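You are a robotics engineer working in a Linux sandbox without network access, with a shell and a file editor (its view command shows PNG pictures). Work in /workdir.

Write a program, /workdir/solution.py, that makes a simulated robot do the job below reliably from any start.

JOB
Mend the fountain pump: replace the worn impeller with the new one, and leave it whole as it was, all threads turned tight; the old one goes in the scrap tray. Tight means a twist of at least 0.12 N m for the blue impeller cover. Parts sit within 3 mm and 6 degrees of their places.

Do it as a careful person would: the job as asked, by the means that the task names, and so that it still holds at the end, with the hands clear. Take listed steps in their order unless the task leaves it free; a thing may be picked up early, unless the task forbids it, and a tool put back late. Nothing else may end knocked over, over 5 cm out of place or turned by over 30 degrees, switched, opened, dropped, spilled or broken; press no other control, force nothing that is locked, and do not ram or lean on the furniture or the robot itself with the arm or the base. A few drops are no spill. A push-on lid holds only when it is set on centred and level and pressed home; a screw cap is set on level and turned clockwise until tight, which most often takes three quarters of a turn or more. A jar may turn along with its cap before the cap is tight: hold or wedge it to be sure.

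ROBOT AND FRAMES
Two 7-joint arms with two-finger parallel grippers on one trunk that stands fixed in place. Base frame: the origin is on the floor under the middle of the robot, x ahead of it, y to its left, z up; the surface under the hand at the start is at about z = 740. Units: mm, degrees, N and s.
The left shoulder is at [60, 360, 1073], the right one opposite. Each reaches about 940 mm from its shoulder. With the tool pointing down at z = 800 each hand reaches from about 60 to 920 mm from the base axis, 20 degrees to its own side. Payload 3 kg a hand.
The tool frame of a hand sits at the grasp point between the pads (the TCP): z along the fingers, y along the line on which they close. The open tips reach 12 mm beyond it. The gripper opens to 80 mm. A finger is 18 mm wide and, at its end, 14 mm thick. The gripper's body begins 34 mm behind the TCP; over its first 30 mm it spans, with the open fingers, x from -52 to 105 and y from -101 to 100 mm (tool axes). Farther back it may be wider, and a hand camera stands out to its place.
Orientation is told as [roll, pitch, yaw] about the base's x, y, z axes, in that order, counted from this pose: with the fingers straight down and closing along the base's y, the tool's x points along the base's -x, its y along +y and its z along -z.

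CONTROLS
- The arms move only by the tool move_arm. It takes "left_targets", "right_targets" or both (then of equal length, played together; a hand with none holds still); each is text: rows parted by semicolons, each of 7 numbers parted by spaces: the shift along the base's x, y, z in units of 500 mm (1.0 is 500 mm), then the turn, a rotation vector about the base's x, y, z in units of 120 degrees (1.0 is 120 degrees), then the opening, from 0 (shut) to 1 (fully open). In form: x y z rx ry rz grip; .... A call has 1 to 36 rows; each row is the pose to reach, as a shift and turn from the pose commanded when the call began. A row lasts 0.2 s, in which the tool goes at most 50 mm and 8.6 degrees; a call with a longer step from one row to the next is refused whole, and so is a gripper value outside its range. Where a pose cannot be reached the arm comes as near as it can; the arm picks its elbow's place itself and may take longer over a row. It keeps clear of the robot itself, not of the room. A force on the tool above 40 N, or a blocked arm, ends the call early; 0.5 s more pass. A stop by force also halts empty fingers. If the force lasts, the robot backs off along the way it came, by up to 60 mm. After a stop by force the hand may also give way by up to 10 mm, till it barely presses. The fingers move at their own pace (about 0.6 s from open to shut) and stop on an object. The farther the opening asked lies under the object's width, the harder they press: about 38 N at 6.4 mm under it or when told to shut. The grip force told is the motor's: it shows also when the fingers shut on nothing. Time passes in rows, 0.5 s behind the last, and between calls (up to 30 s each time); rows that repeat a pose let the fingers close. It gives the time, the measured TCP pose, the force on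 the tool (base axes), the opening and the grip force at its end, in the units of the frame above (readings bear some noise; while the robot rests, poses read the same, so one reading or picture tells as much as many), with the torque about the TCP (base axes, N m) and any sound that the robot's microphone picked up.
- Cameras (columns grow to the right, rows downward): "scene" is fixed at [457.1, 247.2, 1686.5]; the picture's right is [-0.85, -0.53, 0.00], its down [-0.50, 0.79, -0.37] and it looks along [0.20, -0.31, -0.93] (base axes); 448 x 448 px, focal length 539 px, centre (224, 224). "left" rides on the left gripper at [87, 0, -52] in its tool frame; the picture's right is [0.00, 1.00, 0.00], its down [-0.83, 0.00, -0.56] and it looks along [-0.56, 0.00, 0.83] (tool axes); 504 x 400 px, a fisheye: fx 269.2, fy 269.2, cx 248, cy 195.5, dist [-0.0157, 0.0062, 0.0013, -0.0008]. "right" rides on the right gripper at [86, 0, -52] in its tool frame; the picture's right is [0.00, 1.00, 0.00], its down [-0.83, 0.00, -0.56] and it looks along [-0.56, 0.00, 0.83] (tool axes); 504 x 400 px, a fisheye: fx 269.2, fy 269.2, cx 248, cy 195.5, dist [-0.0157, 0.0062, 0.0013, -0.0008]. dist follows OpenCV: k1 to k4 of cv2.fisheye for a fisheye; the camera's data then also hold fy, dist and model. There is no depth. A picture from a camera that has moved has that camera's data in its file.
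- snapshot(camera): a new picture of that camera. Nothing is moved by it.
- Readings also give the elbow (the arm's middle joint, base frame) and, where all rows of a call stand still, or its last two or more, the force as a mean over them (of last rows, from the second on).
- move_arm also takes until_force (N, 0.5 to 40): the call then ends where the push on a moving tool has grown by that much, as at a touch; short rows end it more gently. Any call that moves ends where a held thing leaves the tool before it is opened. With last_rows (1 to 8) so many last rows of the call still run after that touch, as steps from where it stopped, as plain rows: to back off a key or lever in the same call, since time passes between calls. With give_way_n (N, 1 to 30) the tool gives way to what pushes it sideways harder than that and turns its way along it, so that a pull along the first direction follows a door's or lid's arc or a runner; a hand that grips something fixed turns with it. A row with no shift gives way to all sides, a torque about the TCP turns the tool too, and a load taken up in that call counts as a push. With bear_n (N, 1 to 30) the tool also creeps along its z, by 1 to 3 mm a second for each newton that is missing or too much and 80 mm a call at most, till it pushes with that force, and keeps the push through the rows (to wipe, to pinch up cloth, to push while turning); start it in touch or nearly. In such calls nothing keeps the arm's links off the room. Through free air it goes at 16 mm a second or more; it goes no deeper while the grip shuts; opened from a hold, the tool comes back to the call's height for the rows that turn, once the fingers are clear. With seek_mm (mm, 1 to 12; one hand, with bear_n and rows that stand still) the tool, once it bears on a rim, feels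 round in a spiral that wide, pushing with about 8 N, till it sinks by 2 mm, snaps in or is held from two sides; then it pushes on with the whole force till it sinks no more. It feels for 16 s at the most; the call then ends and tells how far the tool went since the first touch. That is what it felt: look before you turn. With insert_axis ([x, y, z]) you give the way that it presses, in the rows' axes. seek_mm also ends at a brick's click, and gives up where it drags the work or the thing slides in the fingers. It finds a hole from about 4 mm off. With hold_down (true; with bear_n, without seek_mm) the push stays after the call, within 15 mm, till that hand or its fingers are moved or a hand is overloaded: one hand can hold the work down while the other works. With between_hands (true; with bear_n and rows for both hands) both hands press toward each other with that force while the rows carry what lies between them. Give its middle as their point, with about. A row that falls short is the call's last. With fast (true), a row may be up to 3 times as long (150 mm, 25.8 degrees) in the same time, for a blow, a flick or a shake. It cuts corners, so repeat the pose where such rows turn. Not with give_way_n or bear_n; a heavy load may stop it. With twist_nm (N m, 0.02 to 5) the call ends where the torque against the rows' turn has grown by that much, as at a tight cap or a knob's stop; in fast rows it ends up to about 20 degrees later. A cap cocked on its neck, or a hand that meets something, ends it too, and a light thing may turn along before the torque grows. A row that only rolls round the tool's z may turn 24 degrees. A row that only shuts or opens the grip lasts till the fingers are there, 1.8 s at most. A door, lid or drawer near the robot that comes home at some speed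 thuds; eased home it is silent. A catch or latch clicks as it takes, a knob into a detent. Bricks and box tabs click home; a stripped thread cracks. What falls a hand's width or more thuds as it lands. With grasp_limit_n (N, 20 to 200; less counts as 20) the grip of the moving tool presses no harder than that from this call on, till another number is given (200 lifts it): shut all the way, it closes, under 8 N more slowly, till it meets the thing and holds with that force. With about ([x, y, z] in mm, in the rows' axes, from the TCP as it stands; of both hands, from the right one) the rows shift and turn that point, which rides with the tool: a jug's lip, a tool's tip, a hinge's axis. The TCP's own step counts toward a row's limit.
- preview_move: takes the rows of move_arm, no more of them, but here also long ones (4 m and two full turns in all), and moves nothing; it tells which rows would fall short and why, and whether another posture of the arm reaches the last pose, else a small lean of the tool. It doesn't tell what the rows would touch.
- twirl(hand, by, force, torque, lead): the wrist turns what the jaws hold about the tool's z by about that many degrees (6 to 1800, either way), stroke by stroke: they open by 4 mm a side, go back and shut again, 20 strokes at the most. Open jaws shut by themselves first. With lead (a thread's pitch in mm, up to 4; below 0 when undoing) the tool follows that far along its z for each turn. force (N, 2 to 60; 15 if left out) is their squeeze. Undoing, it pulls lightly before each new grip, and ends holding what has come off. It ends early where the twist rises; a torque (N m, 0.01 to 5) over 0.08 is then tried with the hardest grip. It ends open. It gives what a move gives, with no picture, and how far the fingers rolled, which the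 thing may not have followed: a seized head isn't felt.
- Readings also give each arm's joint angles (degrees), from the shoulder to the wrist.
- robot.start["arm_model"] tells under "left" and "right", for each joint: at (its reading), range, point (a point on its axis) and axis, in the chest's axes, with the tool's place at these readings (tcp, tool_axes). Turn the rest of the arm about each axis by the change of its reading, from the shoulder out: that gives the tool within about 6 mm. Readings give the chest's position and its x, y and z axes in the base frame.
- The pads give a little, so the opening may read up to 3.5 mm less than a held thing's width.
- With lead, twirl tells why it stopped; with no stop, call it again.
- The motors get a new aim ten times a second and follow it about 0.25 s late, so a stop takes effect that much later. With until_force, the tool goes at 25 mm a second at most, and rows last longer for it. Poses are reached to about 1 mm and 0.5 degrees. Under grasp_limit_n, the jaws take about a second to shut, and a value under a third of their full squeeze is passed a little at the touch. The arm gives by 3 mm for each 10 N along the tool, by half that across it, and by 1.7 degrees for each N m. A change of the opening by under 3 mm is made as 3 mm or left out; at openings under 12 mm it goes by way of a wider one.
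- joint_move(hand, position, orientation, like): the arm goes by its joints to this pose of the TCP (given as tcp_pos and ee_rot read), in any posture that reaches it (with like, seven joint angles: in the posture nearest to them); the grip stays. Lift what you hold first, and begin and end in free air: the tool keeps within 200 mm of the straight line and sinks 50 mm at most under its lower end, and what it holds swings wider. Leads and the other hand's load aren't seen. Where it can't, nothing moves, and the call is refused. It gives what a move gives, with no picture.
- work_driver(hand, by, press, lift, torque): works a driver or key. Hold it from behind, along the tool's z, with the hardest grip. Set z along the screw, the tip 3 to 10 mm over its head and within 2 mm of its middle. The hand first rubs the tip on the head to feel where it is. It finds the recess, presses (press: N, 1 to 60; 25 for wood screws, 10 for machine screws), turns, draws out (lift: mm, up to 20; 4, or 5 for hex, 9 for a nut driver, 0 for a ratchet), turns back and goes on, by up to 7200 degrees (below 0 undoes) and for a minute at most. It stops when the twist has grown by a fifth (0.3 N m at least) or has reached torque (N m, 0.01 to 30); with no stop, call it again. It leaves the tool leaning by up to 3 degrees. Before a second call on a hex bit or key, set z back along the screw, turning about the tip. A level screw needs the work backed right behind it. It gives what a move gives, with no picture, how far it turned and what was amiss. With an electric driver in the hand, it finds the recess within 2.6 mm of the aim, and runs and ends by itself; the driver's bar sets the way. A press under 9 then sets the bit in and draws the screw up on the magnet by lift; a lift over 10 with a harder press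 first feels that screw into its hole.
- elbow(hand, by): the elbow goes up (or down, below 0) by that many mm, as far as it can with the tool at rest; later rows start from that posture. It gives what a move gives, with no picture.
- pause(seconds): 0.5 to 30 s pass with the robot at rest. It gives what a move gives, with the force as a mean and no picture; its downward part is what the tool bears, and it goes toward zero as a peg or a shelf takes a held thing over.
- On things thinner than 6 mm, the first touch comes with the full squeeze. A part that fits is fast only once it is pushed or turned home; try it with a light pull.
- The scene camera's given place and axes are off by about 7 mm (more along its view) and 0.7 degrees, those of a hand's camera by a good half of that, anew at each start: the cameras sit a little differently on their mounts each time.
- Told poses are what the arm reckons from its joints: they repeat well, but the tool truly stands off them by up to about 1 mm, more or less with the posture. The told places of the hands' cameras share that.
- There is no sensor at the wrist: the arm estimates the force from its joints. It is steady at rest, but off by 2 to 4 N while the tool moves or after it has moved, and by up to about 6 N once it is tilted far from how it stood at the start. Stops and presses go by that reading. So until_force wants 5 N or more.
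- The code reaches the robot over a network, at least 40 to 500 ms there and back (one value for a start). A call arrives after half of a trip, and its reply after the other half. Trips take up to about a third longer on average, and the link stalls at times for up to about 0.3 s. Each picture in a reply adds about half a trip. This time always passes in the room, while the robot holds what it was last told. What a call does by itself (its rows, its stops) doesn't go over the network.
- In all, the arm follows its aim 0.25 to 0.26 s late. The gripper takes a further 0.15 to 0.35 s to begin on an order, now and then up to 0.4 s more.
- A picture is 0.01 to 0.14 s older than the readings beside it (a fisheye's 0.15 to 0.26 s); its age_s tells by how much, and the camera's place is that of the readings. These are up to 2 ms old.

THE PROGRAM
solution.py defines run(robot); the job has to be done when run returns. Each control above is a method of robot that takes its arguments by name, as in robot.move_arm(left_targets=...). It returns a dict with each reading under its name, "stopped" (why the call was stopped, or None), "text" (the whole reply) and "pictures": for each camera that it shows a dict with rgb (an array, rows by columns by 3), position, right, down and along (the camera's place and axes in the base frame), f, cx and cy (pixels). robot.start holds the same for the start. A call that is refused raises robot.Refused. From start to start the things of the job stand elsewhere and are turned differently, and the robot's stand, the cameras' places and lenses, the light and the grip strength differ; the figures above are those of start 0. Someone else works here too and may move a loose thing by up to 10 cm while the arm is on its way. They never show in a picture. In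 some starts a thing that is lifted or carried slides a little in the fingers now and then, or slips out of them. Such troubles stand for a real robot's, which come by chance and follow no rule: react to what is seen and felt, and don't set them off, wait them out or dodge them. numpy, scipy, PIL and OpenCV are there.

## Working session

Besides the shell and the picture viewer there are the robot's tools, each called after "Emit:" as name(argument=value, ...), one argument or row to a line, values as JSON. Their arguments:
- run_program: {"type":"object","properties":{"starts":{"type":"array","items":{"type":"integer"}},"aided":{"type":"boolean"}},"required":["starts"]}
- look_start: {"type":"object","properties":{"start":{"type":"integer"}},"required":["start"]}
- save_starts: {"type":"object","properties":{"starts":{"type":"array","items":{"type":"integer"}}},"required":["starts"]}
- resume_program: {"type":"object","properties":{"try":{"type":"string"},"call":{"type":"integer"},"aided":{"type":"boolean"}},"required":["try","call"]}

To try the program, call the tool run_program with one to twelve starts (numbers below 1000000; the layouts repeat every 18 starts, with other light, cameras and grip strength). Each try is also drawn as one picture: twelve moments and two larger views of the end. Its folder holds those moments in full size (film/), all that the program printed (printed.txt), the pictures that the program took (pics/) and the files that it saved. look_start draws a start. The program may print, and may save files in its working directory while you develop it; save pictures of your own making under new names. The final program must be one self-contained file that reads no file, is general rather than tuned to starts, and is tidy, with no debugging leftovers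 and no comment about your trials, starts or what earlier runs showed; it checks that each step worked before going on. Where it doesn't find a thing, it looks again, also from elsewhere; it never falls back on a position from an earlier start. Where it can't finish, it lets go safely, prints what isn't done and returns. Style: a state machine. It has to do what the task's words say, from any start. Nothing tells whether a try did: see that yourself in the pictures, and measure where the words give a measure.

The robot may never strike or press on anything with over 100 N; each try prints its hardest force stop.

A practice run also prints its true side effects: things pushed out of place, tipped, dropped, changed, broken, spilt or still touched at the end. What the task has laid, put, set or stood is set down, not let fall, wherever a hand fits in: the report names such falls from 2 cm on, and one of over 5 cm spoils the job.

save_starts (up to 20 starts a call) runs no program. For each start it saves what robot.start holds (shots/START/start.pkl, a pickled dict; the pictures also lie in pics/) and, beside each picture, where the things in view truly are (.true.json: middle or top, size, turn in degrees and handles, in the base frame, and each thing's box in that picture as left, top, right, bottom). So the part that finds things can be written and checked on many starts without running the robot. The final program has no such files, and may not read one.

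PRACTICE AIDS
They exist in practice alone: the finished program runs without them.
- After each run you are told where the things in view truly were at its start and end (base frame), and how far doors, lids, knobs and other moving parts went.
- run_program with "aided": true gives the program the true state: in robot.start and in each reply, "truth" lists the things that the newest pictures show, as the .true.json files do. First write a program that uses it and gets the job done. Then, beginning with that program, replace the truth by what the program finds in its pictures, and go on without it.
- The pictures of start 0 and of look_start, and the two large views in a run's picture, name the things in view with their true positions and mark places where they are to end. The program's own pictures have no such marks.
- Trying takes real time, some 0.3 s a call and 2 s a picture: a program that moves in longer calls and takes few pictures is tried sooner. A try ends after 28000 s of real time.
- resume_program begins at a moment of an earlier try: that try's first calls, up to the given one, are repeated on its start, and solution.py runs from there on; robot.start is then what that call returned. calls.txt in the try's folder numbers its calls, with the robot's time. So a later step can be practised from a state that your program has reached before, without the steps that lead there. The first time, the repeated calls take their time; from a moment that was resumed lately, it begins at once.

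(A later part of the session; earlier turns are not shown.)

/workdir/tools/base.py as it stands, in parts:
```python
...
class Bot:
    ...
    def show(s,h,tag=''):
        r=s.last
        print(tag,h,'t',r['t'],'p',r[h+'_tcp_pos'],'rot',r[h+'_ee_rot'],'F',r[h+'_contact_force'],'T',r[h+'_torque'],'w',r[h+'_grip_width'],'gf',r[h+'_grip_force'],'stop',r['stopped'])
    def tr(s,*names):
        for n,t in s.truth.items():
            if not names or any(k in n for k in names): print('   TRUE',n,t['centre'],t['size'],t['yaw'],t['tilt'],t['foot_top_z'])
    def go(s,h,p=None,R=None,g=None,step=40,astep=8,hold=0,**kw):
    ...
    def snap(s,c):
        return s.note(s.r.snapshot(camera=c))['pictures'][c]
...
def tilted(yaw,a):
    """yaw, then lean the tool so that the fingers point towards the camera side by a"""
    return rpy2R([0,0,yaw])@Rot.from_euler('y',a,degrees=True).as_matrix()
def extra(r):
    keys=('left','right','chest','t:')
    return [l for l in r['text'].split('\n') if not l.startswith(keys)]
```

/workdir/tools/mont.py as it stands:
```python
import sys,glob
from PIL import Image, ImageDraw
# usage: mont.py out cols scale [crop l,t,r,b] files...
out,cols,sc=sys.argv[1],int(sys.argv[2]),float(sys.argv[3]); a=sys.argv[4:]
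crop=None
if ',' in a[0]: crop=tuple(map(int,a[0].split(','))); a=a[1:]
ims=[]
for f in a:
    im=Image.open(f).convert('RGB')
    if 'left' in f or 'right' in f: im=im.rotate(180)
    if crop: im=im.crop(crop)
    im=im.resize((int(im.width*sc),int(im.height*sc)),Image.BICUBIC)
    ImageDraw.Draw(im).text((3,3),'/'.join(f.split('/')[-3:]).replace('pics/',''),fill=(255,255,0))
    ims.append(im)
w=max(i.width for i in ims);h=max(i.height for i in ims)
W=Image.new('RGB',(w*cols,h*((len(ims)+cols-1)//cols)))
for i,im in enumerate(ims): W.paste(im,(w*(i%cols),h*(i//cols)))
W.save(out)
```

Emit:
run_program(
  starts=[0],
  aided=true,
)

```text
start 0: the program ran to its end; ended at 32 s after 31 calls; force stops 0; side effects: fp body is still touched; fp cage is still touched; picture: runs/005_start0/film.png
truly, at the start (base frame, mm): fountain pump middle [624.0, 87.0, 784.0], turned -93.0 degrees; new impeller middle [717.0, 59.0, 773.0], turned -88.0 degrees; blue impeller cover middle [625.0, 109.0, 810.0], turned -93.0 degrees; grey strainer cage middle [625.0, 109.0, 819.0], turned -93.0 degrees; scrap tray top [655.0, -156.0, 744.0], turned -77.0 degrees; scrap tray middle [655.0, -156.0, 757.0], turned -77.0 degrees; leaflet middle [938.0, -19.0, 873.0], turned -91.0 degrees
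truly, at the end (base frame, mm): fountain pump middle [623.0, 87.0, 784.0], turned -93.0 degrees; new impeller middle [717.0, 59.0, 773.0], turned -88.0 degrees; blue impeller cover middle [624.0, 109.0, 810.0], turned -93.0 degrees; grey strainer cage middle [625.0, 109.0, 836.0], turned -93.0 degrees; worn impeller middle [624.0, 110.0, 799.0], turned -93.0 degrees; scrap tray middle [655.0, -156.0, 757.0], turned -77.0 degrees; leaflet middle [938.0, -19.0, 873.0], turned -91.0 degrees
.2, 0.2, -93.0] F [0.6, 1.1, -10.7] T [0.07, 0.04, -0.1] w 57.8 gf 38.2 stop None
 right t 22.5 p [622.7, 56.9, 776.9] rot [-0.3, 68.3, -93.4] F [-3.6, -0.9, 7.4] T [0.28, -0.01, -0.26] w 57.9 gf 38.0 stop None
[]
up left t 23.7 p [625.2, 109.0, 829.1] rot [-0.2, 0.3, -93.0] F [-0.2, 2.0, -12.5] T [0.09, -0.05, -0.1] w 57.8 gf 38.3 stop None
 right t 23.7 p [623.3, 56.8, 778.0] rot [-0.3, 68.5, -93.4] F [-4.0, -1.4, 9.3] T [0.42, -0.05, -0.23] w 57.9 gf 37.9 stop None
[]
up left t 24.9 p [625.3, 109.5, 830.2] rot [-0.1, 0.3, -93.0] F [-0.2, 1.0, -13.6] T [0.14, -0.01, -0.14] w 57.8 gf 37.6 stop None
 right t 24.9 p [623.1, 57.2, 778.2] rot [-0.2, 68.6, -93.3] F [-3.5, -1.0, 10.2] T [0.47, 0.02, -0.13] w 57.9 gf 37.9 stop None
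[]
up left t 26.0 p [625.1, 109.4, 831.1] rot [-0.1, 0.4, -92.9] F [0.7, 2.1, -15.9] T [0.24, -0.06, -0.11] w 57.8 gf 37.3 stop None
 right t 26.0 p [622.9, 57.5, 779.2] rot [-0.1, 68.8, -93.1] F [-4.8, -2.2, 12.1] T [0.63, -0.08, -0.24] w 57.9 gf 37.8 stop None
[]
up left t 27.2 p [625.2, 109.2, 832.4] rot [-0.1, 0.5, -93.0] F [0.2, 1.0, -17.1] T [0.22, -0.06, -0.11] w 57.8 gf 37.6 stop None
 right t 27.2 p [623.3, 57.7, 780.0] rot [0.0, 68.8, -93.1] F [-4.0, -0.9, 13.8] T [0.53, -0.11, -0.31] w 57.9 gf 37.6 stop None
[]
up left t 28.4 p [625.2, 109.3, 833.7] rot [-0.1, 0.5, -93.0] F [0.2, -0.4, -18.5] T [0.2, -0.06, -0.12] w 57.8 gf 37.5 stop None
 right t 28.4 p [623.1, 58.4, 781.0] rot [0.0, 68.9, -93.1] F [-3.7, -0.3, 15.0] T [0.62, -0.09, -0.2] w 57.9 gf 37.8 stop None
[]
up left t 29.6 p [625.6, 108.7, 834.6] rot [-0.1, 0.6, -93.0] F [-0.7, -0.3, -19.8] T [0.19, -0.16, -0.16] w 57.8 gf 37.9 stop None
 right t 29.6 p [623.4, 58.4, 781.4] rot [-0.1, 68.9, -93.2] F [-3.4, -0.3, 15.8] T [0.63, -0.06, -0.2] w 57.9 gf 38.1 stop None
[]
up left t 30.7 p [626.2, 108.3, 845.3] rot [0.1, -0.2, -93.1] F [-1.2, -1.3, 1.7] T [-0.06, 0.13, -0.06] w 57.9 gf 37.8 stop None
 right t 30.7 p [622.6, 56.5, 774.6] rot [-0.1, 67.2, -93.3] F [1.7, 0.1, 2.1] T [-0.55, 0.14, -0.19] w 57.9 gf 37.8 stop None
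['heard: pop']
up left t 31.9 p [625.1, 109.4, 843.3] rot [-0.1, 0.0, -93.0] F [-0.7, -1.0, 0.2] T [-0.04, 0.08, -0.07] w 57.9 gf 38.0 stop None
 right t 31.9 p [622.2, 56.8, 774.6] rot [-0.1, 67.4, -93.2] F [-1.2, -0.8, 1.4] T [-0.34, 0.01, -0.11] w 57.9 gf 38.4 stop None
[]
   TRUE fountain pump [623.0, 87.0, 784.0] [113.0, 58.0, 88.0] -93.0 0 [740.0, 828.0]
   TRUE grey strainer cage [625.0, 109.0, 836.0] [58.0, 58.0, 42.0] -93.0 2 [814.0, 859.0]
```

```bash
cd /workdir; ls runs runs/005_start0/pics/*.png; head -c 4500 runs/005_start0/printed.txt; cat runs/005_start0/calls.txt | tr '\n' ';'; python3 tools/mont.py view/a.png 4 1.0 $(ls runs/005_start0/pics/*.png | tail -n +4)
```

```text
runs/005_start0/pics/000_left.png
runs/005_start0/pics/000_right.png
runs/005_start0/pics/000_scene.png
runs/005_start0/pics/004_right.png
runs/005_start0/pics/005_scene.png
runs/005_start0/pics/008_right.png
runs/005_start0/pics/009_scene.png
runs/005_start0/pics/010_left.png
runs/005_start0/pics/012_left.png
runs/005_start0/pics/015_left.png
runs/005_start0/pics/016_scene.png
runs/005_start0/pics/018_left.png
runs/005_start0/pics/033_left.png
runs/005_start0/pics/034_scene.png
runs/005_start0/pics/035_right.png

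runs:
002_start0
003_start0
004_start0
005_start0
[[ 0.01960539  0.99862953  0.04852505]
 [ 0.37409321 -0.05233596  0.92591318]
 [ 0.92718385  0.         -0.37460659]]
 right t 3.6 p [619.3, 0.6, 917.4] rot [-0.6, 67.9, -93.6] F [-2.3, -0.6, 4.2] T [0.04, 0.12, 0.02] w 80.0 gf 0.1 stop None
[8.0, 30.5, 15.7, 112.2, 90.1, 51.5, 41.6]
 right t 5.1 p [619.5, 0.8, 797.6] rot [-0.4, 67.9, -93.5] F [-1.6, -1.0, 3.3] T [0.09, 0.16, 0.08] w 80.0 gf 0.0 stop None
 right t 7.5 p [622.8, 56.8, 775.0] rot [-0.4, 67.9, -93.4] F [-3.8, -1.3, 3.7] T [0.08, -0.03, -0.17] w 80.0 gf 0.0 stop None
[12.8, 52.8, 16.8, 97.2, 94.8, 46.4, 31.5]
 right t 9.4 p [623.0, 56.4, 775.1] rot [-0.3, 67.9, -93.3] F [-3.4, -1.0, 4.0] T [0.1, 0.17, -0.07] w 57.9 gf 38.1 stop None
   TRUE fountain pump [624.0, 86.0, 784.0] [113.0, 58.0, 88.0] -93.0 0 [740.0, 828.0]
 left t 12.9 p [624.9, 108.4, 960.1] rot [-0.2, 0.0, -93.2] F [-0.3, -0.3, -0.4] T [0.27, 0.05, -0.01] w 80.0 gf 0.1 stop None
at cage left t 15.6 p [625.2, 108.7, 826.2] rot [-0.2, 0.0, -93.1] F [-0.3, 0.1, 0.6] T [-0.09, -0.08, -0.08] w 80.0 gf 0.1 stop None
t: 15.6
left_tcp_pos: [625.2, 108.7, 826.2]
left_ee_rot: [-0.2, 0.0, -93.1]
left_contact_force: [-0.3, 0.1, 0.6]
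left_torque: [-0.09, -0.08, -0.08]
left_grip_width: 80.0
left_grip_force: 0.1
left_joint angles: [12.3, 33.1, 11.8, 111.5, -10.7, 36.7, -62.1]
left_elbow: [291.1, 291.9, 1293.9]
right_tcp_pos: [622.5, 56.1, 775.4]
right_ee_rot: [-0.2, 68.0, -93.3]
right_contact_force: [-4.0, -4.4, 4.7]
right_torque: [0.18, 0.11, -0.09]
right_grip_width: 57.9
right_grip_force: 37.7
right_joint angles: [12.6, 52.8, 16.9, 97.4, 95.0, 46.4, 31.2]
right_elbow: [346.9, -271.0, 1201.0]
left joints allow a turn about the tool's z of: [170.0, -220.0]
chest position: [0.0, -0.2, 1073.0]
chest axes: [[1.0, 0.0, 0.0], [0.0, 1.0, 0.0001], [0.0, -0.0001, 1.0]]
grip left t 17.8 p [624.8, 108.8, 826.3] rot [-0.1, 0.0, -93.0] F [-0.6, 0.2, 0.9] T [-0.09, -0.05, -0.1] w 57.8 gf 37.8 stop None
up left t 19.0 p [624.5, 109.1, 826.2] rot [-0.1, 0.0, -93.0] F [-0.9, 1.1, -1.8] T [-0.06, -0.03, -0.1] w 57.8 gf 37.6 stop None
 right t 19.0 p [622.3, 56.4, 775.4] rot [-0.1, 68.0, -93.3] F [-3.0, -3.0, 4.3] T [0.12, -0.06, -0.31] w 57.9 gf 37.7 stop None
[]
up left t 20.2 p [624.7, 109.2, 826.4] rot [-0.2, 0.1, -93.0] F [-0.2, 1.2, -6.2] T [-0.01, 0.01, -0.11] w 57.8 gf 37.9 stop None
 right t 20.2 p [622.5, 56.4, 775.4] rot [-0.3, 68.1, -93.5] F [-3.3, -1.2, 3.7] T [0.14, 0.01, -0.21] w 57.9 gf 38.0 stop None
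[]
up left t 21.4 p [625.1, 109.1, 827.4] rot [-0.2, 0.2, -93.0] F [-0.1, 1.5, -9.2] T [0.03, 0.05, -0.06] w 57.8 gf 38.0 stop None
 right t 21.4 p [622.8, 56.3, 776.1] rot [-0.3, 68.3, -93.5] F [-3.1, -1.0, 6.6] T [0.24, 0.0, -0.26] w 57.9 gf 38.0 stop None
[]
up left t 22.5 p [625.0, 109.2, 828.0] rot [-0.2, 0.2, -93.0] F [0.6, 1.1, -10.7] T [0.07, 0.04, -0.1] w 57.8 gf 38.2 stop None
 right t 22.5 p [622.7, 56.9, 776.9] rot [-0.3, 68.3, -93.4] F [-3.6, -0.9, 7.4] T [0.28, -0.01, -0.26] w 57.9 gf 38.0 stop None
[]
up left t 23.7 p [625.2, 109.0, 829.1] rot [-0.2, 0.3, -93.0] F [-0.2, 2.0, -12.5] T [0.09, -0.05, -0.1] w 57.8 gf 38.3 stop None
 right t 23.7 p [623.3, 56.8, 778.0] rot [-0.3, 68.5, -93.4] F [-4.0, -1.4, 9.3] T [0.42, -0.05, -0.23] w 57.9 gf 37.9 stop None
[]
up left t 24.9 p [625.3, 109.5, 830.2] rot [-0.1, 0.3, -93.0] F [-0.2, 1.0, -13.6] T [0.14, -0.01, -0.14] w 57.8 gf 37.6 stop None
 right t 24.9 p [623.1, 57.2, 778.2] rot [-0.2, 68.6, -93.3] F [-3.5, -1.0, 10.2] T [0.47, 0.02, -0.13] w 57.9 gf 37.9 stop None
[]
up left t 26.0 p [625.1, 109.4, 831.1] rot [-0.1, 0.4, -92.9] F [0.7, 2.1, -15.9] T [0.24, -0.06, -0.11] w 57.8 gf 37.3 stop None
 right t 26.0 p [622.9, 57.5, 779.2] rot [-0.1, 68.8, -93.1] F [-4.8, -2.2, 12.1] T [0.63, -0.08, -0.24] w 57.9 gf 37.8 stop None
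[]
up left t 27.2 p [625.2, 109.2, 832.4] rot [-0.1, 0.5, -93.0] F [0.2, 1.0, -17.1] T [0.22, -0.06, -0.11] w 57.8 gf 37.6 stop None
 right t 27.2 p [623.3, 57.7, 780.0] rot [0.0, 68.8, -93.1] F [-4.0, -0.9, 13.8] T [0.53, -0.11, -0.31] w 57.9 gf 37.6 stop None
[]
up left t 28.4 p [625.2, 109.3, 833.7] rot [-0.1, 0.5, -93.0] F [0.2, -0.4, -18.5] T [0.2, -0.06, -0.12] w 57.8 gf 37.5 stop None
 right t 28.4 p [623.1, 58.4, 781.0] rot [0.0, 68.9, -93.1] F [-3.7, -0.3, 15.0] T [0.62, -0.09, -0.2] w 57.9 gf 37.8 stop None
[]
up left t 29.6 p [625.6, 108.7, 834.6] rot [-0.1, 0.6, -93.0] F [-0.7, -0.3, -19.8] T [0.19, -0.16, -0.16] w 57.8 gf 37.9 stop None
 right t 29.6 p [623.4, 58.4, 781.4] rot [-0.1, 68.9, -93.2] F [-3.4, -0.3, 15.8]1 3.6 s move_arm;2 5.1 s move_arm;3 5.2 s snapshot;4 5.3 s snapshot;5 7.5 s move_arm;6 9.4 s move_arm;7 9.5 s snapshot;8 9.6 s snapshot;9 9.7 s snapshot;10 12.9 s move_arm;11 13.0 s snapshot;12 15.6 s move_arm;13 15.7 s snapshot;14 15.8 s snapshot;15 17.8 s move_arm;16 17.8 s snapshot;17 19.0 s move_arm;18 20.2 s move_arm;19 21.4 s move_arm;20 22.5 s move_arm;21 23.7 s move_arm;22 24.9 s move_arm;23 26.0 s move_arm;24 27.2 s move_arm;25 28.4 s move_arm;26 29.6 s move_arm;27 30.7 s move_arm;28 31.9 s move_arm;29 31.9 s snapshot;30 32.0 s snapshot;31 32.1 s snapshot;
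```

View /workdir/view/a.png

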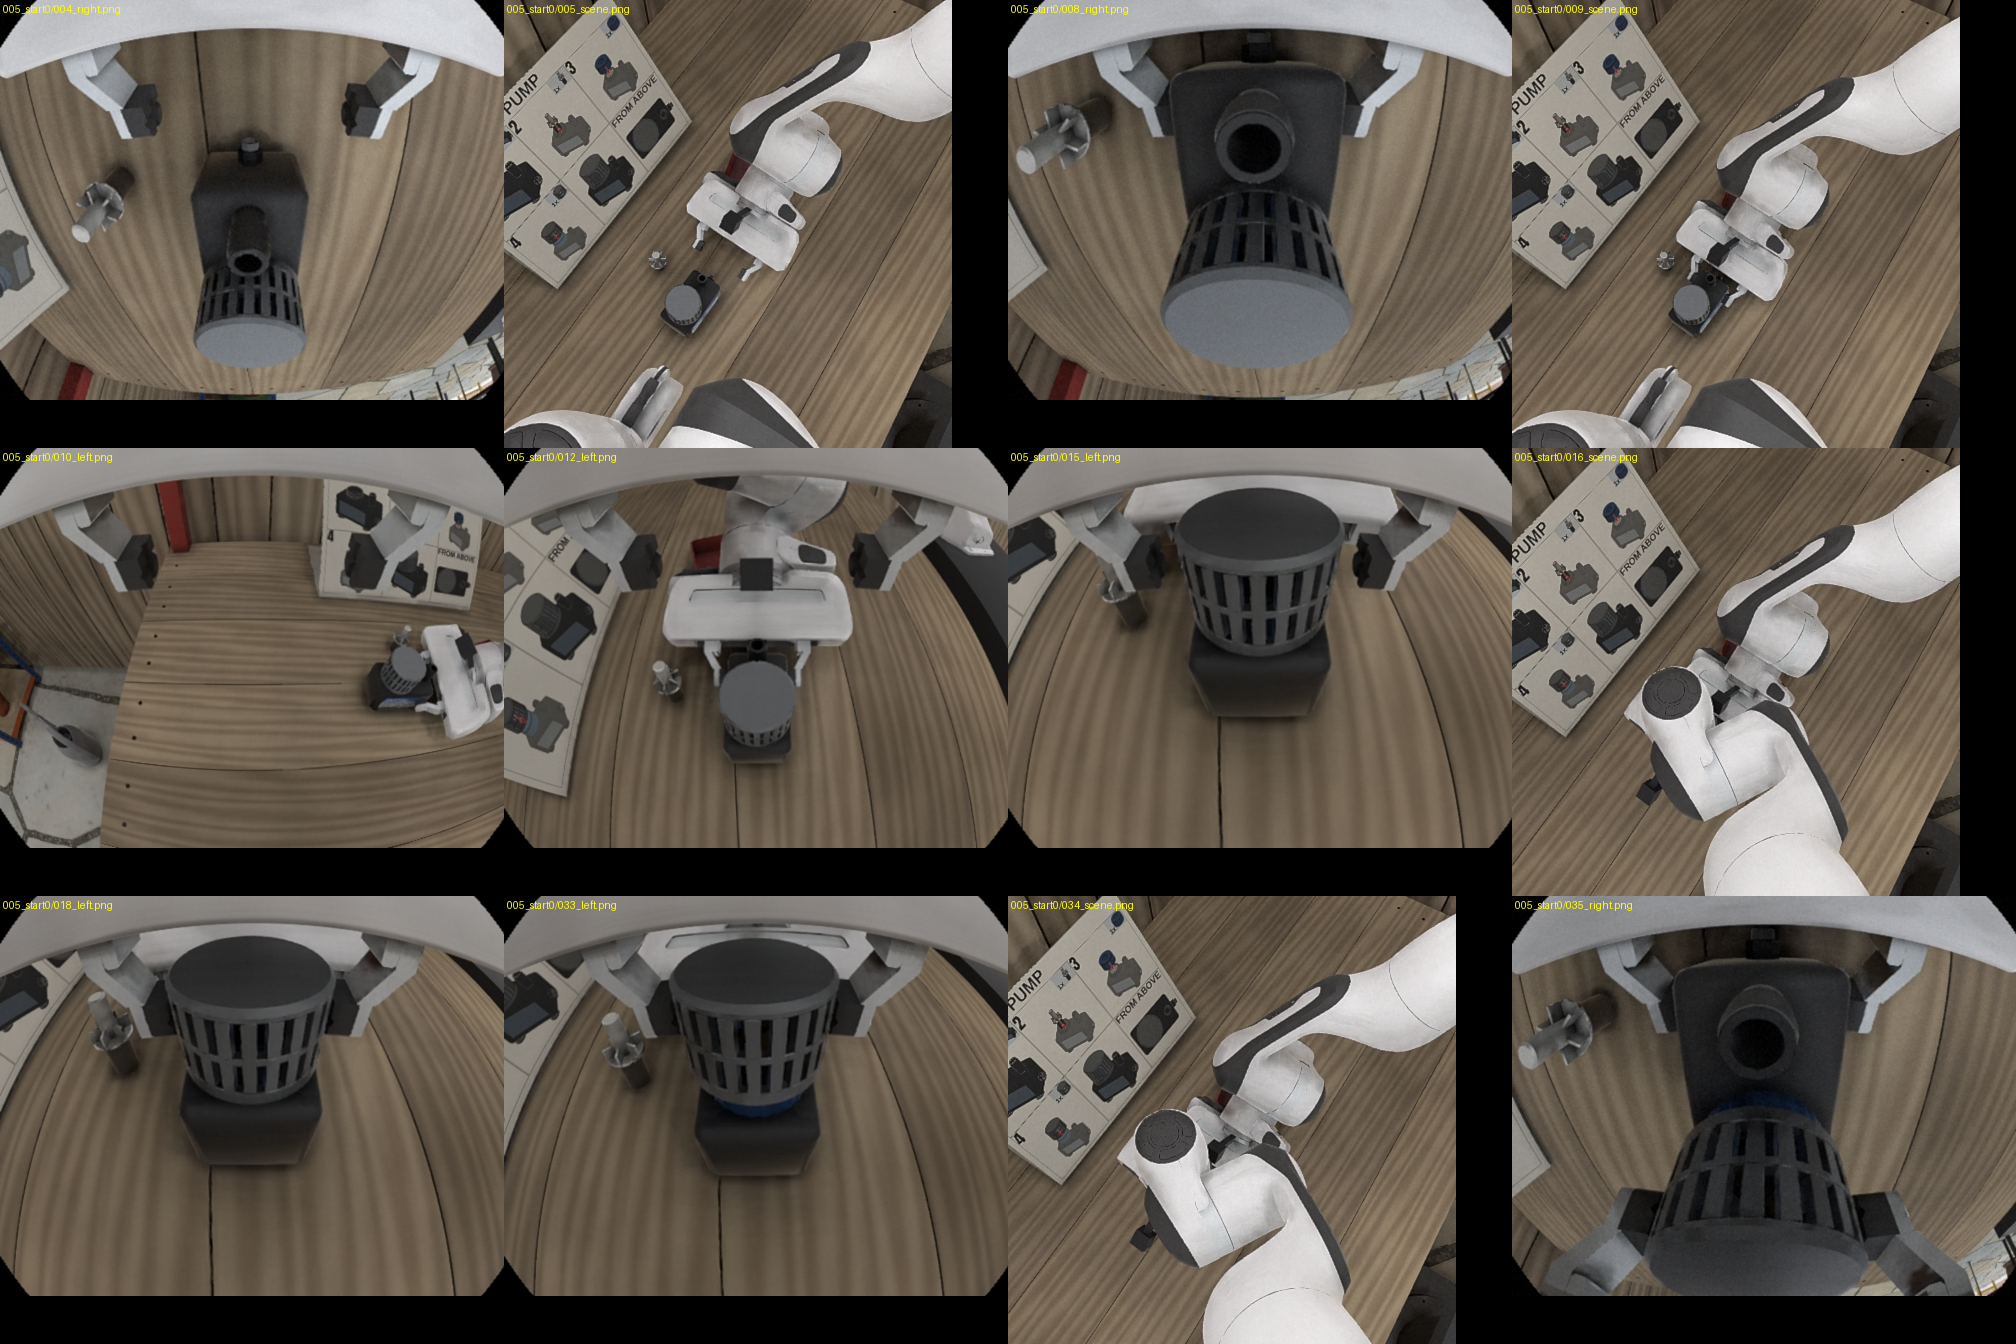

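View /workdir/runs/005_start0/film.png

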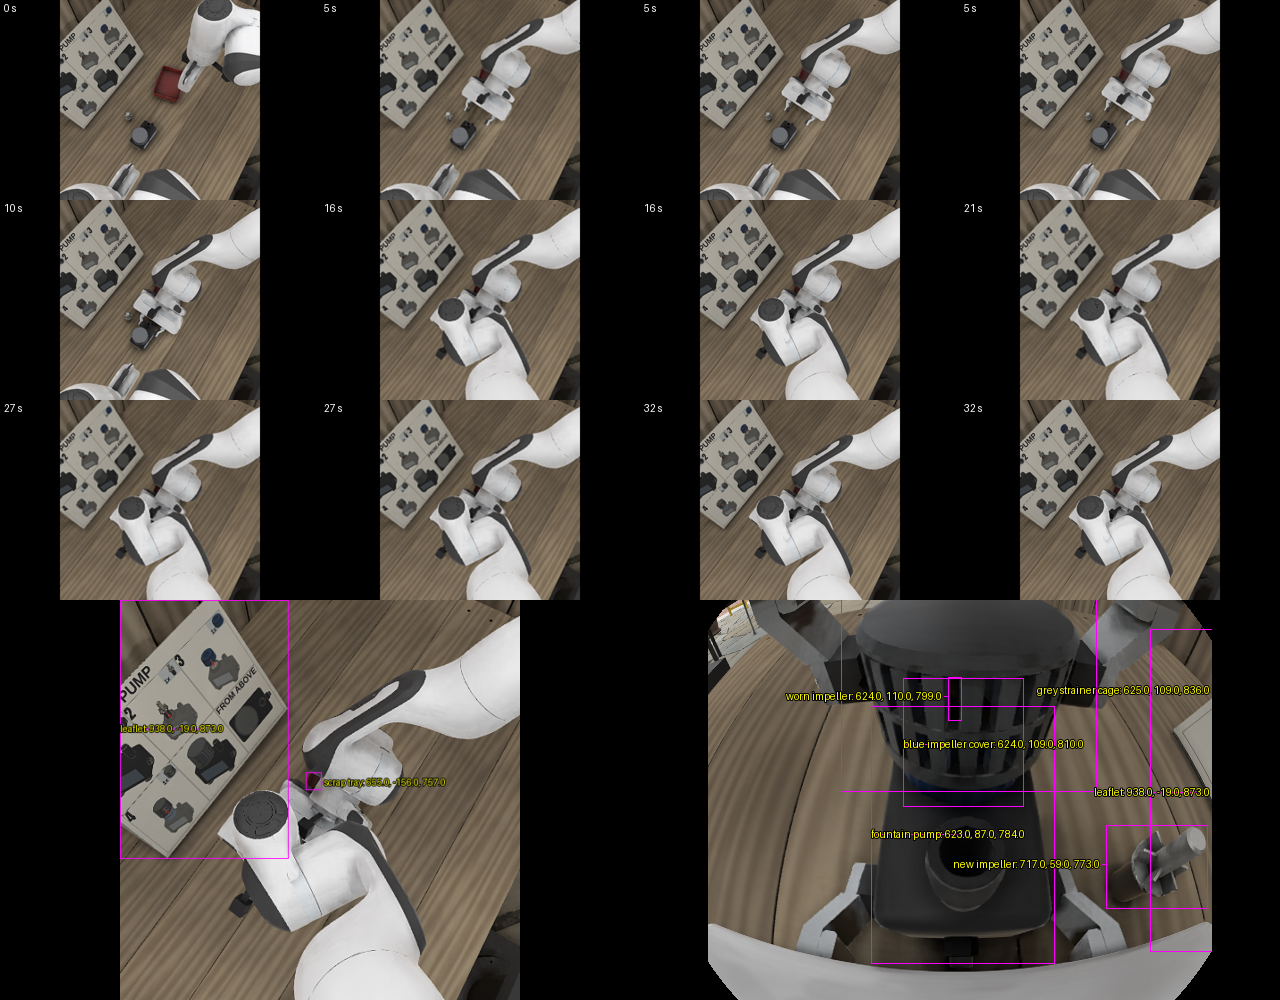

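```bash
cd /workdir; cat tools/base.py > solution.py; cat >> solution.py <<'E'
def run(robot):
    b=Bot(robot); b.g={'left':0,'right':0}
    h='left'
    C=np.array([624.3,109.3,0]); yaw=-93
    b.go(h,b.p[h]+[0,0,30],step=10); b.snap('right')
    b.go(h,[500,230,b.p[h][2]],step=30); b.snap('right')
    b.go(h,[500,230,776],step=20)
    b.go(h,[500,230,760],step=3,until_force=6); b.show(h,'down')
    b.go(h,g=1,hold=2); b.go(h,b.p[h]+[0,0,120]); b.snap(h); b.tr('cage')
    # right hand lets go and backs off
    b.go('right',g=1,hold=2); b.go('right',b.p['right']-b.R['right'][:,2]*120+[0,0,30]); b.snap('right')
    b.go(h,C+[0,0,900],hold=1); b.snap(h); b.tr('pump','cover')
    b.go(h,C+[0,0,860],hold=1); b.snap(h)
    b.go(h,C+[0,0,813],step=10,g=0.8,hold=1); b.snap(h); b.show(h,'at cover')
    b.go(h,g=0,hold=2); b.show(h,'grip'); b.snap(h)
    yw=yaw
    for i in range(12):
        yw+=5
        r=b.go(h,R=[0,0,yw],astep=2.5,hold=1); b.show(h,'turn'); print(extra(r))
        if i%3==2: b.snap('scene'); b.snap(h); b.tr('pump','cover')
E
```

```text
(no output)
```

Emit:
resume_program(
  try="005_start0",
  call=31,
  aided=true,
)

```text
start 0: the program ran to its end; ended at 69 s after 40 calls; force stops 0; side effects: fp cover is still touched; picture: runs/006_start0/film.png
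truly, at the start (base frame, mm): fountain pump middle [624.0, 87.0, 784.0], turned -93.0 degrees; new impeller middle [717.0, 59.0, 773.0], turned -88.0 degrees; blue impeller cover middle [625.0, 109.0, 810.0], turned -93.0 degrees; grey strainer cage middle [625.0, 109.0, 819.0], turned -93.0 degrees; scrap tray top [655.0, -156.0, 744.0], turned -77.0 degrees; scrap tray middle [655.0, -156.0, 757.0], turned -77.0 degrees; leaflet middle [938.0, -19.0, 873.0], turned -91.0 degrees
truly, at the end (base frame, mm): fountain pump middle [642.0, 96.0, 784.0], turned -36.0 degrees; new impeller middle [717.0, 59.0, 773.0], turned -88.0 degrees; blue impeller cover middle [624.0, 109.0, 810.0], turned -33.0 degrees; grey strainer cage middle [500.0, 229.0, 761.0], turned -93.0 degrees; worn impeller middle [624.0, 109.0, 799.0], turned -36.0 degrees; scrap tray middle [655.0, -156.0, 757.0], turned -77.0 degrees; leaflet middle [938.0, -19.0, 873.0], turned -91.0 degrees
, -0.3] T [0.05, 0.11, -0.11] w 64.0 gf 0.1 stop None
grip left t 52.0 p [623.8, 109.7, 813.2] rot [0.1, 0.0, -93.0] F [0.5, 0.0, -0.5] T [0.05, 0.13, -0.12] w 47.8 gf 37.8 stop None
turn left t 53.5 p [623.1, 109.5, 813.2] rot [0.1, 0.0, -88.3] F [0.5, -0.2, -0.5] T [0.0, 0.38, -0.25] w 47.8 gf 37.2 stop None
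[]
turn left t 54.7 p [623.5, 109.7, 813.2] rot [0.1, 0.0, -83.2] F [0.1, 0.3, -0.2] T [0.08, 0.33, -0.19] w 47.8 gf 38.6 stop None
[]
turn left t 56.0 p [622.8, 109.1, 813.5] rot [0.1, 0.0, -78.1] F [-1.8, 0.2, -0.5] T [-0.09, 0.19, -0.14] w 47.8 gf 37.6 stop None
[]
   TRUE fountain pump [627.0, 87.0, 784.0] [113.0, 58.0, 88.0] -79.0 0 [740.0, 828.0]
   TRUE blue impeller cover [623.0, 109.0, 810.0] [48.0, 48.0, 24.0] -78.0 0 [798.0, 822.0]
turn left t 57.5 p [623.7, 109.4, 813.4] rot [0.1, -0.1, -72.9] F [0.0, -1.8, -0.7] T [0.14, 0.03, -0.01] w 47.8 gf 37.8 stop None
[]
turn left t 58.7 p [623.2, 109.1, 813.4] rot [0.1, 0.0, -68.1] F [-1.5, -0.5, -0.2] T [0.02, 0.03, -0.05] w 47.8 gf 37.7 stop None
[]
turn left t 60.0 p [623.7, 109.5, 813.4] rot [0.1, -0.1, -63.2] F [-0.3, -1.0, -0.4] T [0.07, 0.05, -0.07] w 47.8 gf 38.0 stop None
[]
   TRUE fountain pump [633.0, 89.0, 784.0] [113.0, 58.0, 88.0] -65.0 0 [740.0, 828.0]
   TRUE blue impeller cover [623.0, 109.0, 810.0] [48.0, 48.0, 24.0] -63.0 0 [798.0, 822.0]
turn left t 61.4 p [623.0, 109.2, 813.6] rot [0.1, -0.1, -58.1] F [-0.4, -0.4, -1.2] T [0.06, 0.07, -0.14] w 47.8 gf 37.9 stop None
[]
turn left t 62.8 p [623.7, 109.4, 813.5] rot [0.1, -0.1, -53.0] F [0.3, -0.8, -0.9] T [0.08, 0.09, -0.2] w 47.8 gf 38.0 stop None
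[]
turn left t 64.0 p [623.3, 109.0, 813.5] rot [0.1, -0.1, -48.2] F [-0.6, -0.4, -1.0] T [0.04, 0.12, -0.29] w 47.8 gf 38.3 stop None
[]
   TRUE fountain pump [637.0, 91.0, 784.0] [113.0, 58.0, 88.0] -51.0 0 [740.0, 828.0]
   TRUE blue impeller cover [623.0, 109.0, 810.0] [48.0, 48.0, 24.0] -48.0 0 [798.0, 822.0]
turn left t 65.6 p [623.8, 109.3, 813.5] rot [0.1, -0.1, -43.3] F [0.3, -0.9, -0.8] T [0.23, 0.16, -0.15] w 47.8 gf 37.4 stop None
[]
turn left t 66.9 p [623.1, 108.8, 813.3] rot [0.0, -0.1, -38.2] F [-1.7, -0.9, -1.0] T [0.16, 0.21, -0.2] w 47.8 gf 37.8 stop None
[]
turn left t 68.3 p [623.9, 109.7, 813.3] rot [0.0, -0.1, -33.2] F [0.9, -1.6, -0.5] T [0.13, 0.1, -0.17] w 47.8 gf 37.8 stop None
[]
   TRUE fountain pump [642.0, 96.0, 784.0] [113.0, 58.0, 88.0] -36.0 0 [740.0, 828.0]
   TRUE blue impeller cover [624.0, 109.0, 810.0] [48.0, 48.0, 24.0] -33.0 0 [798.0, 822.0]
```

```bash
cd /workdir; head -c 1500 runs/006_start0/printed.txt; cat runs/006_start0/calls.txt | tr '\n' ';'; python3 tools/mont.py view/a.png 3 1.2 $(ls runs/006_start0/pics/*t.png | head -9)
```

```text
down left t 38.5 p [500.2, 229.5, 769.1] rot [-0.1, 0.0, -93.0] F [1.0, 0.1, 0.8] T [0.12, 0.1, 0.01] w 57.9 gf 37.8 stop stopped in row 5 (left hand): the force on the tool changed by as much as was asked; the commanded pose now lies on the row's line, as far along as the tool got
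   TRUE grey strainer cage [500.0, 229.0, 761.0] [58.0, 58.0, 42.0] -93.0 0 [740.0, 782.0]
   TRUE fountain pump [623.0, 87.0, 784.0] [113.0, 58.0, 88.0] -93.0 0 [740.0, 828.0]
   TRUE blue impeller cover [624.0, 109.0, 810.0] [48.0, 48.0, 24.0] -93.0 0 [798.0, 822.0]
at cover left t 50.2 p [623.6, 109.6, 812.9] rot [-0.1, 0.0, -93.0] F [0.5, -0.3, -0.3] T [0.05, 0.11, -0.11] w 64.0 gf 0.1 stop None
grip left t 52.0 p [623.8, 109.7, 813.2] rot [0.1, 0.0, -93.0] F [0.5, 0.0, -0.5] T [0.05, 0.13, -0.12] w 47.8 gf 37.8 stop None
turn left t 53.5 p [623.1, 109.5, 813.2] rot [0.1, 0.0, -88.3] F [0.5, -0.2, -0.5] T [0.0, 0.38, -0.25] w 47.8 gf 37.2 stop None
[]
turn left t 54.7 p [623.5, 109.7, 813.2] rot [0.1, 0.0, -83.2] F [0.1, 0.3, -0.2] T [0.08, 0.33, -0.19] w 47.8 gf 38.6 stop None
[]
turn left t 56.0 p [622.8, 109.1, 813.5] rot [0.1, 0.0, -78.1] F [-1.8, 0.2, -0.5] T [-0.09, 0.19, -0.14] w 47.8 gf 37.6 stop None
[]
   TRUE fountain pump [627.0, 87.0, 784.0] [113.0, 58.0, 88.0] -79.0 0 [740.0, 828.0]
   TRUE blue impeller cover [623.0, 109.0, 810.0] [48.0, 48.0, 24.0] -78.0 0 [798.0, 822.0]
turn left t 57.5 p [623.7, 109.4, 813.4] rot [0.1, -0.1, -72.9] F [0.0, -1.8, -0.7] T [0.14, 0.03, -0.01] w 41 3.6 s move_arm;2 5.1 s move_arm;3 5.2 s snapshot;4 5.3 s snapshot;5 7.5 s move_arm;6 9.4 s move_arm;7 9.5 s snapshot;8 9.6 s snapshot;9 9.7 s snapshot;10 12.9 s move_arm;11 13.0 s snapshot;12 15.6 s move_arm;13 15.7 s snapshot;14 15.8 s snapshot;15 17.8 s move_arm;16 17.8 s snapshot;17 19.0 s move_arm;18 20.2 s move_arm;19 21.4 s move_arm;20 22.5 s move_arm;21 23.7 s move_arm;22 24.9 s move_arm;23 26.0 s move_arm;24 27.2 s move_arm;25 28.4 s move_arm;26 29.6 s move_arm;27 30.7 s move_arm;28 31.9 s move_arm;29 31.9 s snapshot;30 32.0 s snapshot;31 32.1 s snapshot;32 33.4 s move_arm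;33 33.4 s snapshot;34 35.2 s move_arm;35 35.3 s snapshot;36 36.9 s move_arm;37 38.5 s move_arm;38 39.9 s move_arm;39 41.8 s move_arm;40 41.9 s snapshot;41 43.3 s move_arm;42 44.6 s move_arm;43 44.7 s snapshot;44 47.2 s move_arm;45 47.3 s snapshot;46 48.3 s move_arm;47 48.4 s snapshot;48 50.2 s move_arm;49 50.2 s snapshot;50 52.0 s move_arm;51 52.1 s snapshot;52 53.5 s move_arm;53 54.7 s move_arm;54 56.0 s move_arm;55 56.2 s snapshot;56 56.3 s snapshot;57 57.5 s move_arm;58 58.7 s move_arm;59 60.0 s move_arm;60 60.1 s snapshot;61 60.2 s snapshot;62 61.4 s move_arm;63 62.8 s move_arm;64 64.0 s move_arm;65 64.1 s snapshot;66 64.2 s snapshot;67 65.6 s move_arm;68 66.9 s move_arm;69 68.3 s move_arm;70 68.4 s snapshot;71 68.5 s snapshot;
```

View /workdir/view/a.png

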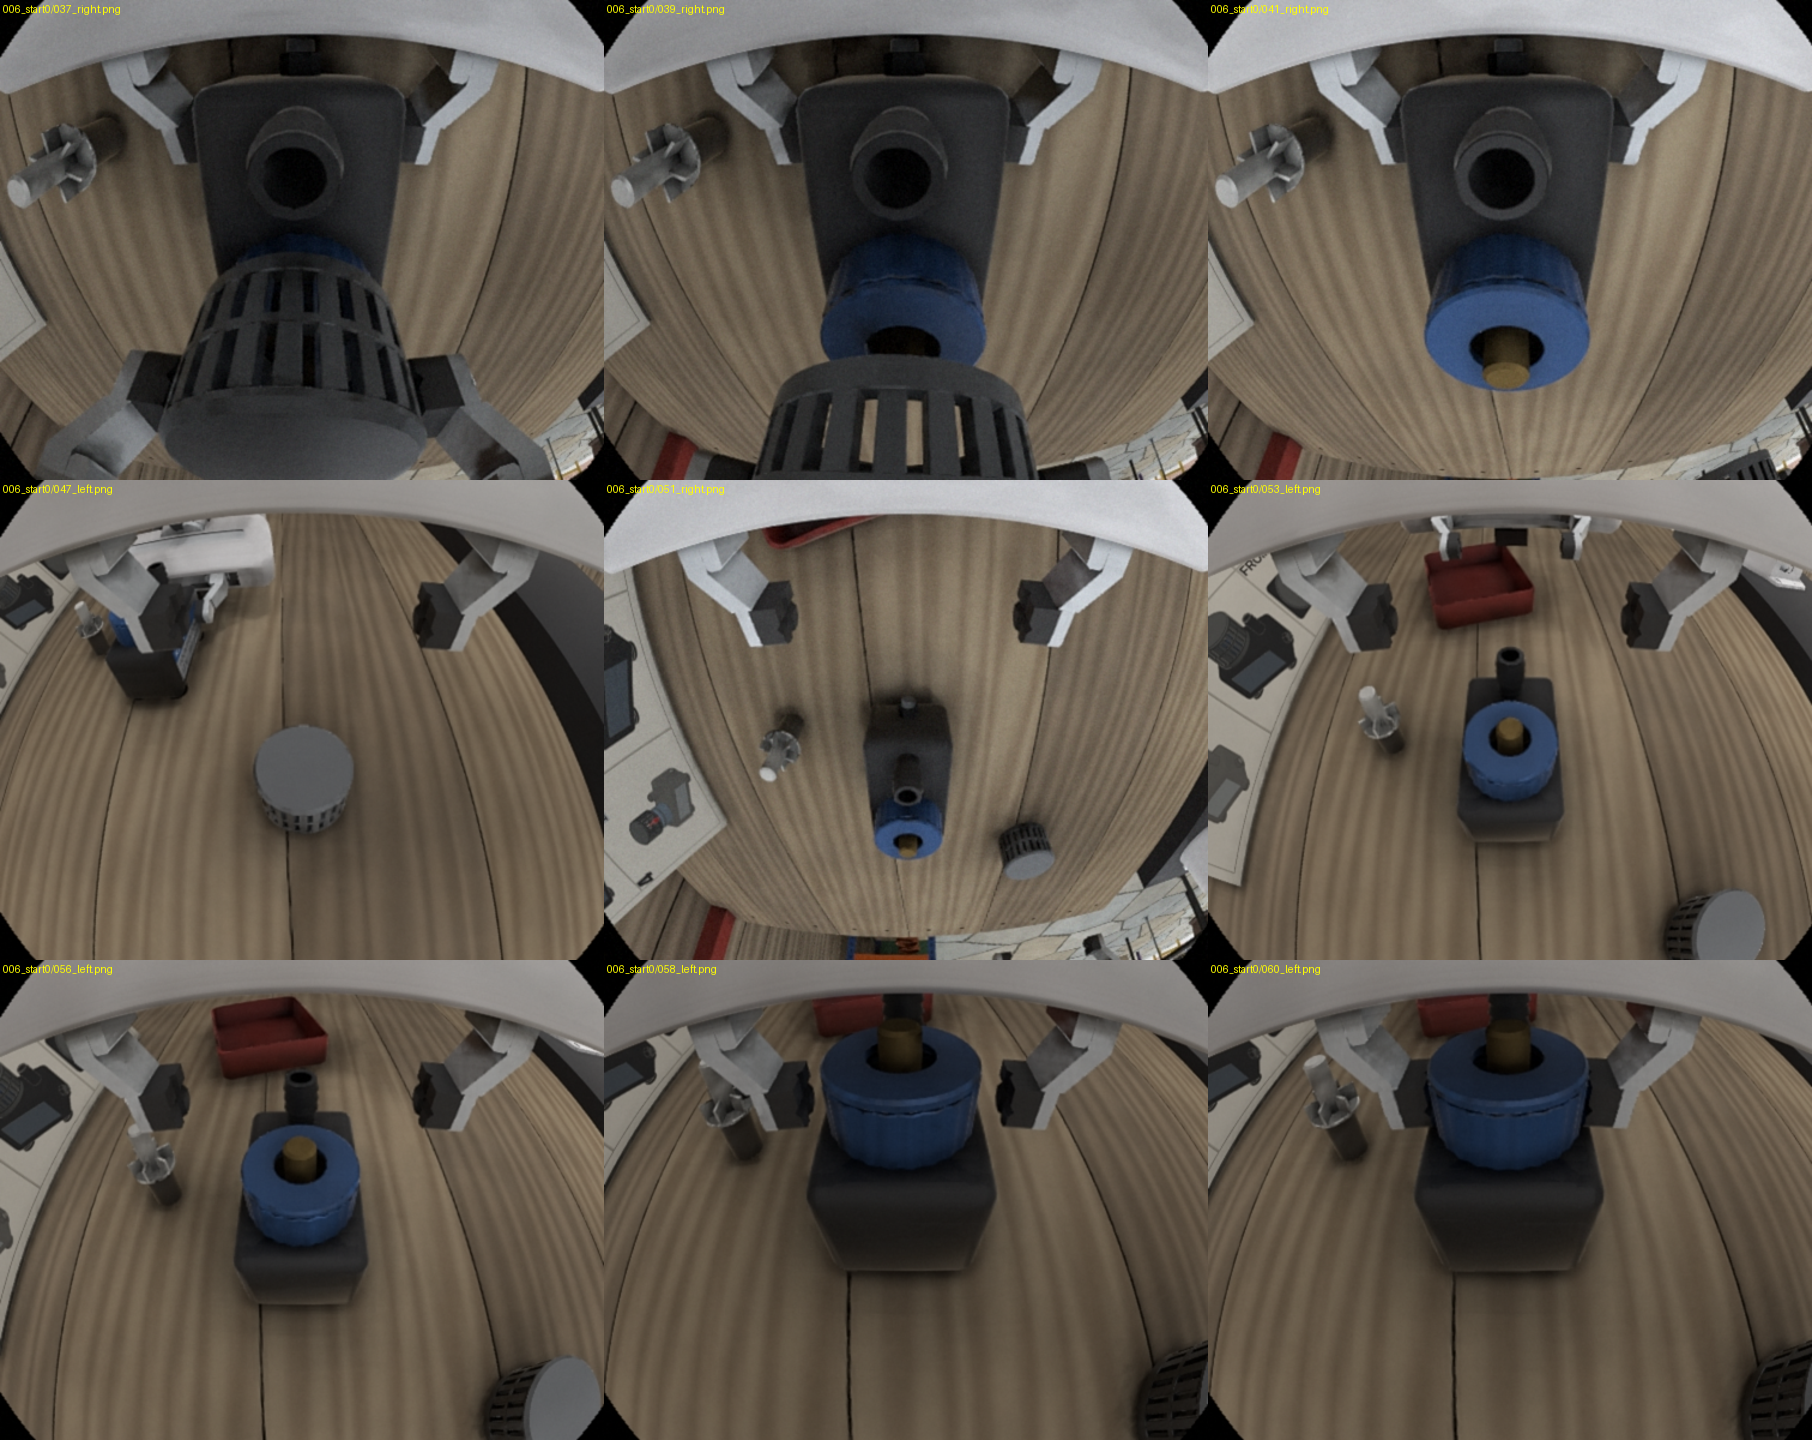

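```bash
cd /workdir; cat tools/base.py > solution.py; cat >> solution.py <<'E'
def run(robot):
    b=Bot(robot); b.g={'left':1,'right':1}
    h='left'
    C=np.array([623.7,109.3,0]); yaw=-93
    u=np.array([np.cos(np.radians(yaw)),np.sin(np.radians(yaw)),0])
    R=tilted(yaw,76)
    P=np.array([C[0],C[1],778.])+u*57
    b.go('right',P-R[:,2]*50,R,hold=1)
    b.go('right',P,step=10,hold=1); b.show('right'); print(b.last['right_joint angles'])
    b.go('right',g=0,hold=2); b.show('right'); b.snap('right'); b.tr('pump')
    b.go(h,C+[0,0,900],[0,0,yaw-35],hold=1); b.snap(h)
    b.go(h,C+[0,0,814],step=10,g=0.72,hold=1); b.snap(h); b.show(h,'at cover'); b.show('right')
    z=814
    for s in range(9):
        b.go(h,g=0); b.show(h,'grip')
        if s==0:
            for k in range(1,8):
                r=b.go(h,R=[0,0,yaw-35+k*3],hold=1); b.show(h,'turn'); b.show('right')
        r=b.go(h,R=[0,0,yaw+35],hold=1); b.show(h,'turn'); b.show('right'); print(extra(r))
        b.snap('right'); b.tr('pump','cover')
        b.go(h,g=0.72)
        b.go(h,R=[0,0,yaw-35],astep=20); b.snap('right'); b.tr('cover')
    b.snap('scene')
E
```

```text
(no output)
```

Emit:
resume_program(
  try="006_start0",
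  call=43,
  aided=true,
)

```text
start 0: the program ran to its end; ended at 126 s after 70 calls; force stops 2, the hardest at 74 N; side effects: fp body is still touched; picture: runs/007_start0/film.png
truly, at the start (base frame, mm): fountain pump middle [624.0, 87.0, 784.0], turned -93.0 degrees; new impeller middle [717.0, 59.0, 773.0], turned -88.0 degrees; blue impeller cover middle [625.0, 109.0, 810.0], turned -93.0 degrees; grey strainer cage middle [625.0, 109.0, 819.0], turned -93.0 degrees; scrap tray top [655.0, -156.0, 744.0], turned -77.0 degrees; scrap tray middle [655.0, -156.0, 757.0], turned -77.0 degrees; leaflet middle [938.0, -19.0, 873.0], turned -91.0 degrees
truly, at the end (base frame, mm): fountain pump middle [616.0, 91.0, 784.0], turned -110.0 degrees; new impeller middle [717.0, 59.0, 773.0], turned -88.0 degrees; blue impeller cover middle [623.0, 112.0, 815.0], turned 90.0 degrees; grey strainer cage middle [500.0, 229.0, 761.0], turned -93.0 degrees; worn impeller middle [623.0, 113.0, 799.0], turned -45.0 degrees; scrap tray middle [659.0, -142.0, 757.0], turned -76.0 degrees; leaflet middle [938.0, -19.0, 873.0], turned -91.0 degrees
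.9, 73.6, -93.8] F [-3.8, -1.1, 4.4] T [0.03, 0.19, -0.18] w 0.0 gf 22.3 stop None
['stops so far: 2, the hardest at 74 N']
   TRUE fountain pump [616.0, 92.0, 784.0] [113.0, 58.0, 88.0] -112.0 0 [740.0, 828.0]
   TRUE blue impeller cover [624.0, 113.0, 813.0] [48.0, 48.0, 24.0] -122.0 0 [801.0, 825.0]
   TRUE blue impeller cover [624.0, 113.0, 813.0] [48.0, 48.0, 24.0] -122.0 0 [801.0, 825.0]
grip left t 106.0 p [625.2, 109.6, 833.3] rot [0.1, 0.0, -128.1] F [-0.1, 2.7, -1.4] T [-0.02, -0.1, -0.05] w 46.2 gf 37.9 stop None
turn left t 108.5 p [625.5, 109.2, 833.4] rot [1.0, 0.0, -57.8] F [1.6, 0.8, -0.5] T [0.37, -0.21, 0.02] w 46.2 gf 37.4 stop None
 right t 108.5 p [618.1, 26.1, 783.0] rot [-0.9, 73.6, -93.9] F [-4.0, -2.2, 4.5] T [0.08, 0.22, -0.17] w 0.0 gf 22.4 stop None
['stops so far: 2, the hardest at 74 N']
   TRUE fountain pump [615.0, 91.0, 784.0] [113.0, 58.0, 88.0] -110.0 0 [740.0, 828.0]
   TRUE blue impeller cover [623.0, 113.0, 814.0] [48.0, 48.0, 24.0] -49.0 0 [802.0, 826.0]
   TRUE blue impeller cover [623.0, 112.0, 814.0] [48.0, 48.0, 24.0] -49.0 0 [802.0, 826.0]
grip left t 113.0 p [625.2, 109.8, 833.3] rot [0.4, 0.0, -127.9] F [0.3, 2.0, -1.0] T [0.15, -0.1, 0.28] w 46.1 gf 37.8 stop None
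turn left t 115.5 p [625.7, 109.5, 833.6] rot [1.0, 0.0, -57.7] F [2.2, 1.8, -1.7] T [0.32, -0.22, -0.2] w 46.1 gf 38.0 stop None
 right t 115.5 p [618.1, 25.9, 783.1] rot [-0.8, 73.6, -93.8] F [-3.0, -2.7, 3.7] T [0.09, 0.14, -0.12] w 0.0 gf 22.3 stop None
['stops so far: 2, the hardest at 74 N']
   TRUE fountain pump [616.0, 91.0, 784.0] [113.0, 58.0, 88.0] -110.0 1 [740.0, 829.0]
   TRUE blue impeller cover [624.0, 112.0, 815.0] [48.0, 48.0, 24.0] 21.0 1 [802.0, 827.0]
   TRUE blue impeller cover [623.0, 113.0, 814.0] [48.0, 48.0, 24.0] 21.0 0 [802.0, 826.0]
grip left t 119.9 p [625.4, 109.7, 833.7] rot [0.6, 0.2, -127.9] F [-1.2, 3.3, -0.8] T [-0.04, -0.17, -0.04] w 46.2 gf 38.2 stop None
turn left t 122.5 p [625.7, 109.5, 833.9] rot [0.4, 0.3, -57.6] F [0.6, 3.0, -0.3] T [0.17, -0.15, 0.03] w 46.2 gf 37.9 stop None
 right t 122.5 p [618.0, 26.3, 783.1] rot [-0.9, 73.6, -93.8] F [-4.2, -1.4, 4.4] T [0.13, 0.19, -0.13] w 0.0 gf 22.7 stop None
['stops so far: 2, the hardest at 74 N']
   TRUE fountain pump [616.0, 91.0, 784.0] [113.0, 58.0, 88.0] -110.0 0 [740.0, 828.0]
   TRUE blue impeller cover [623.0, 112.0, 815.0] [48.0, 48.0, 24.0] 90.0 2 [803.0, 828.0]
   TRUE blue impeller cover [623.0, 112.0, 815.0] [48.0, 48.0, 24.0] 90.0 0 [803.0, 827.0]
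```

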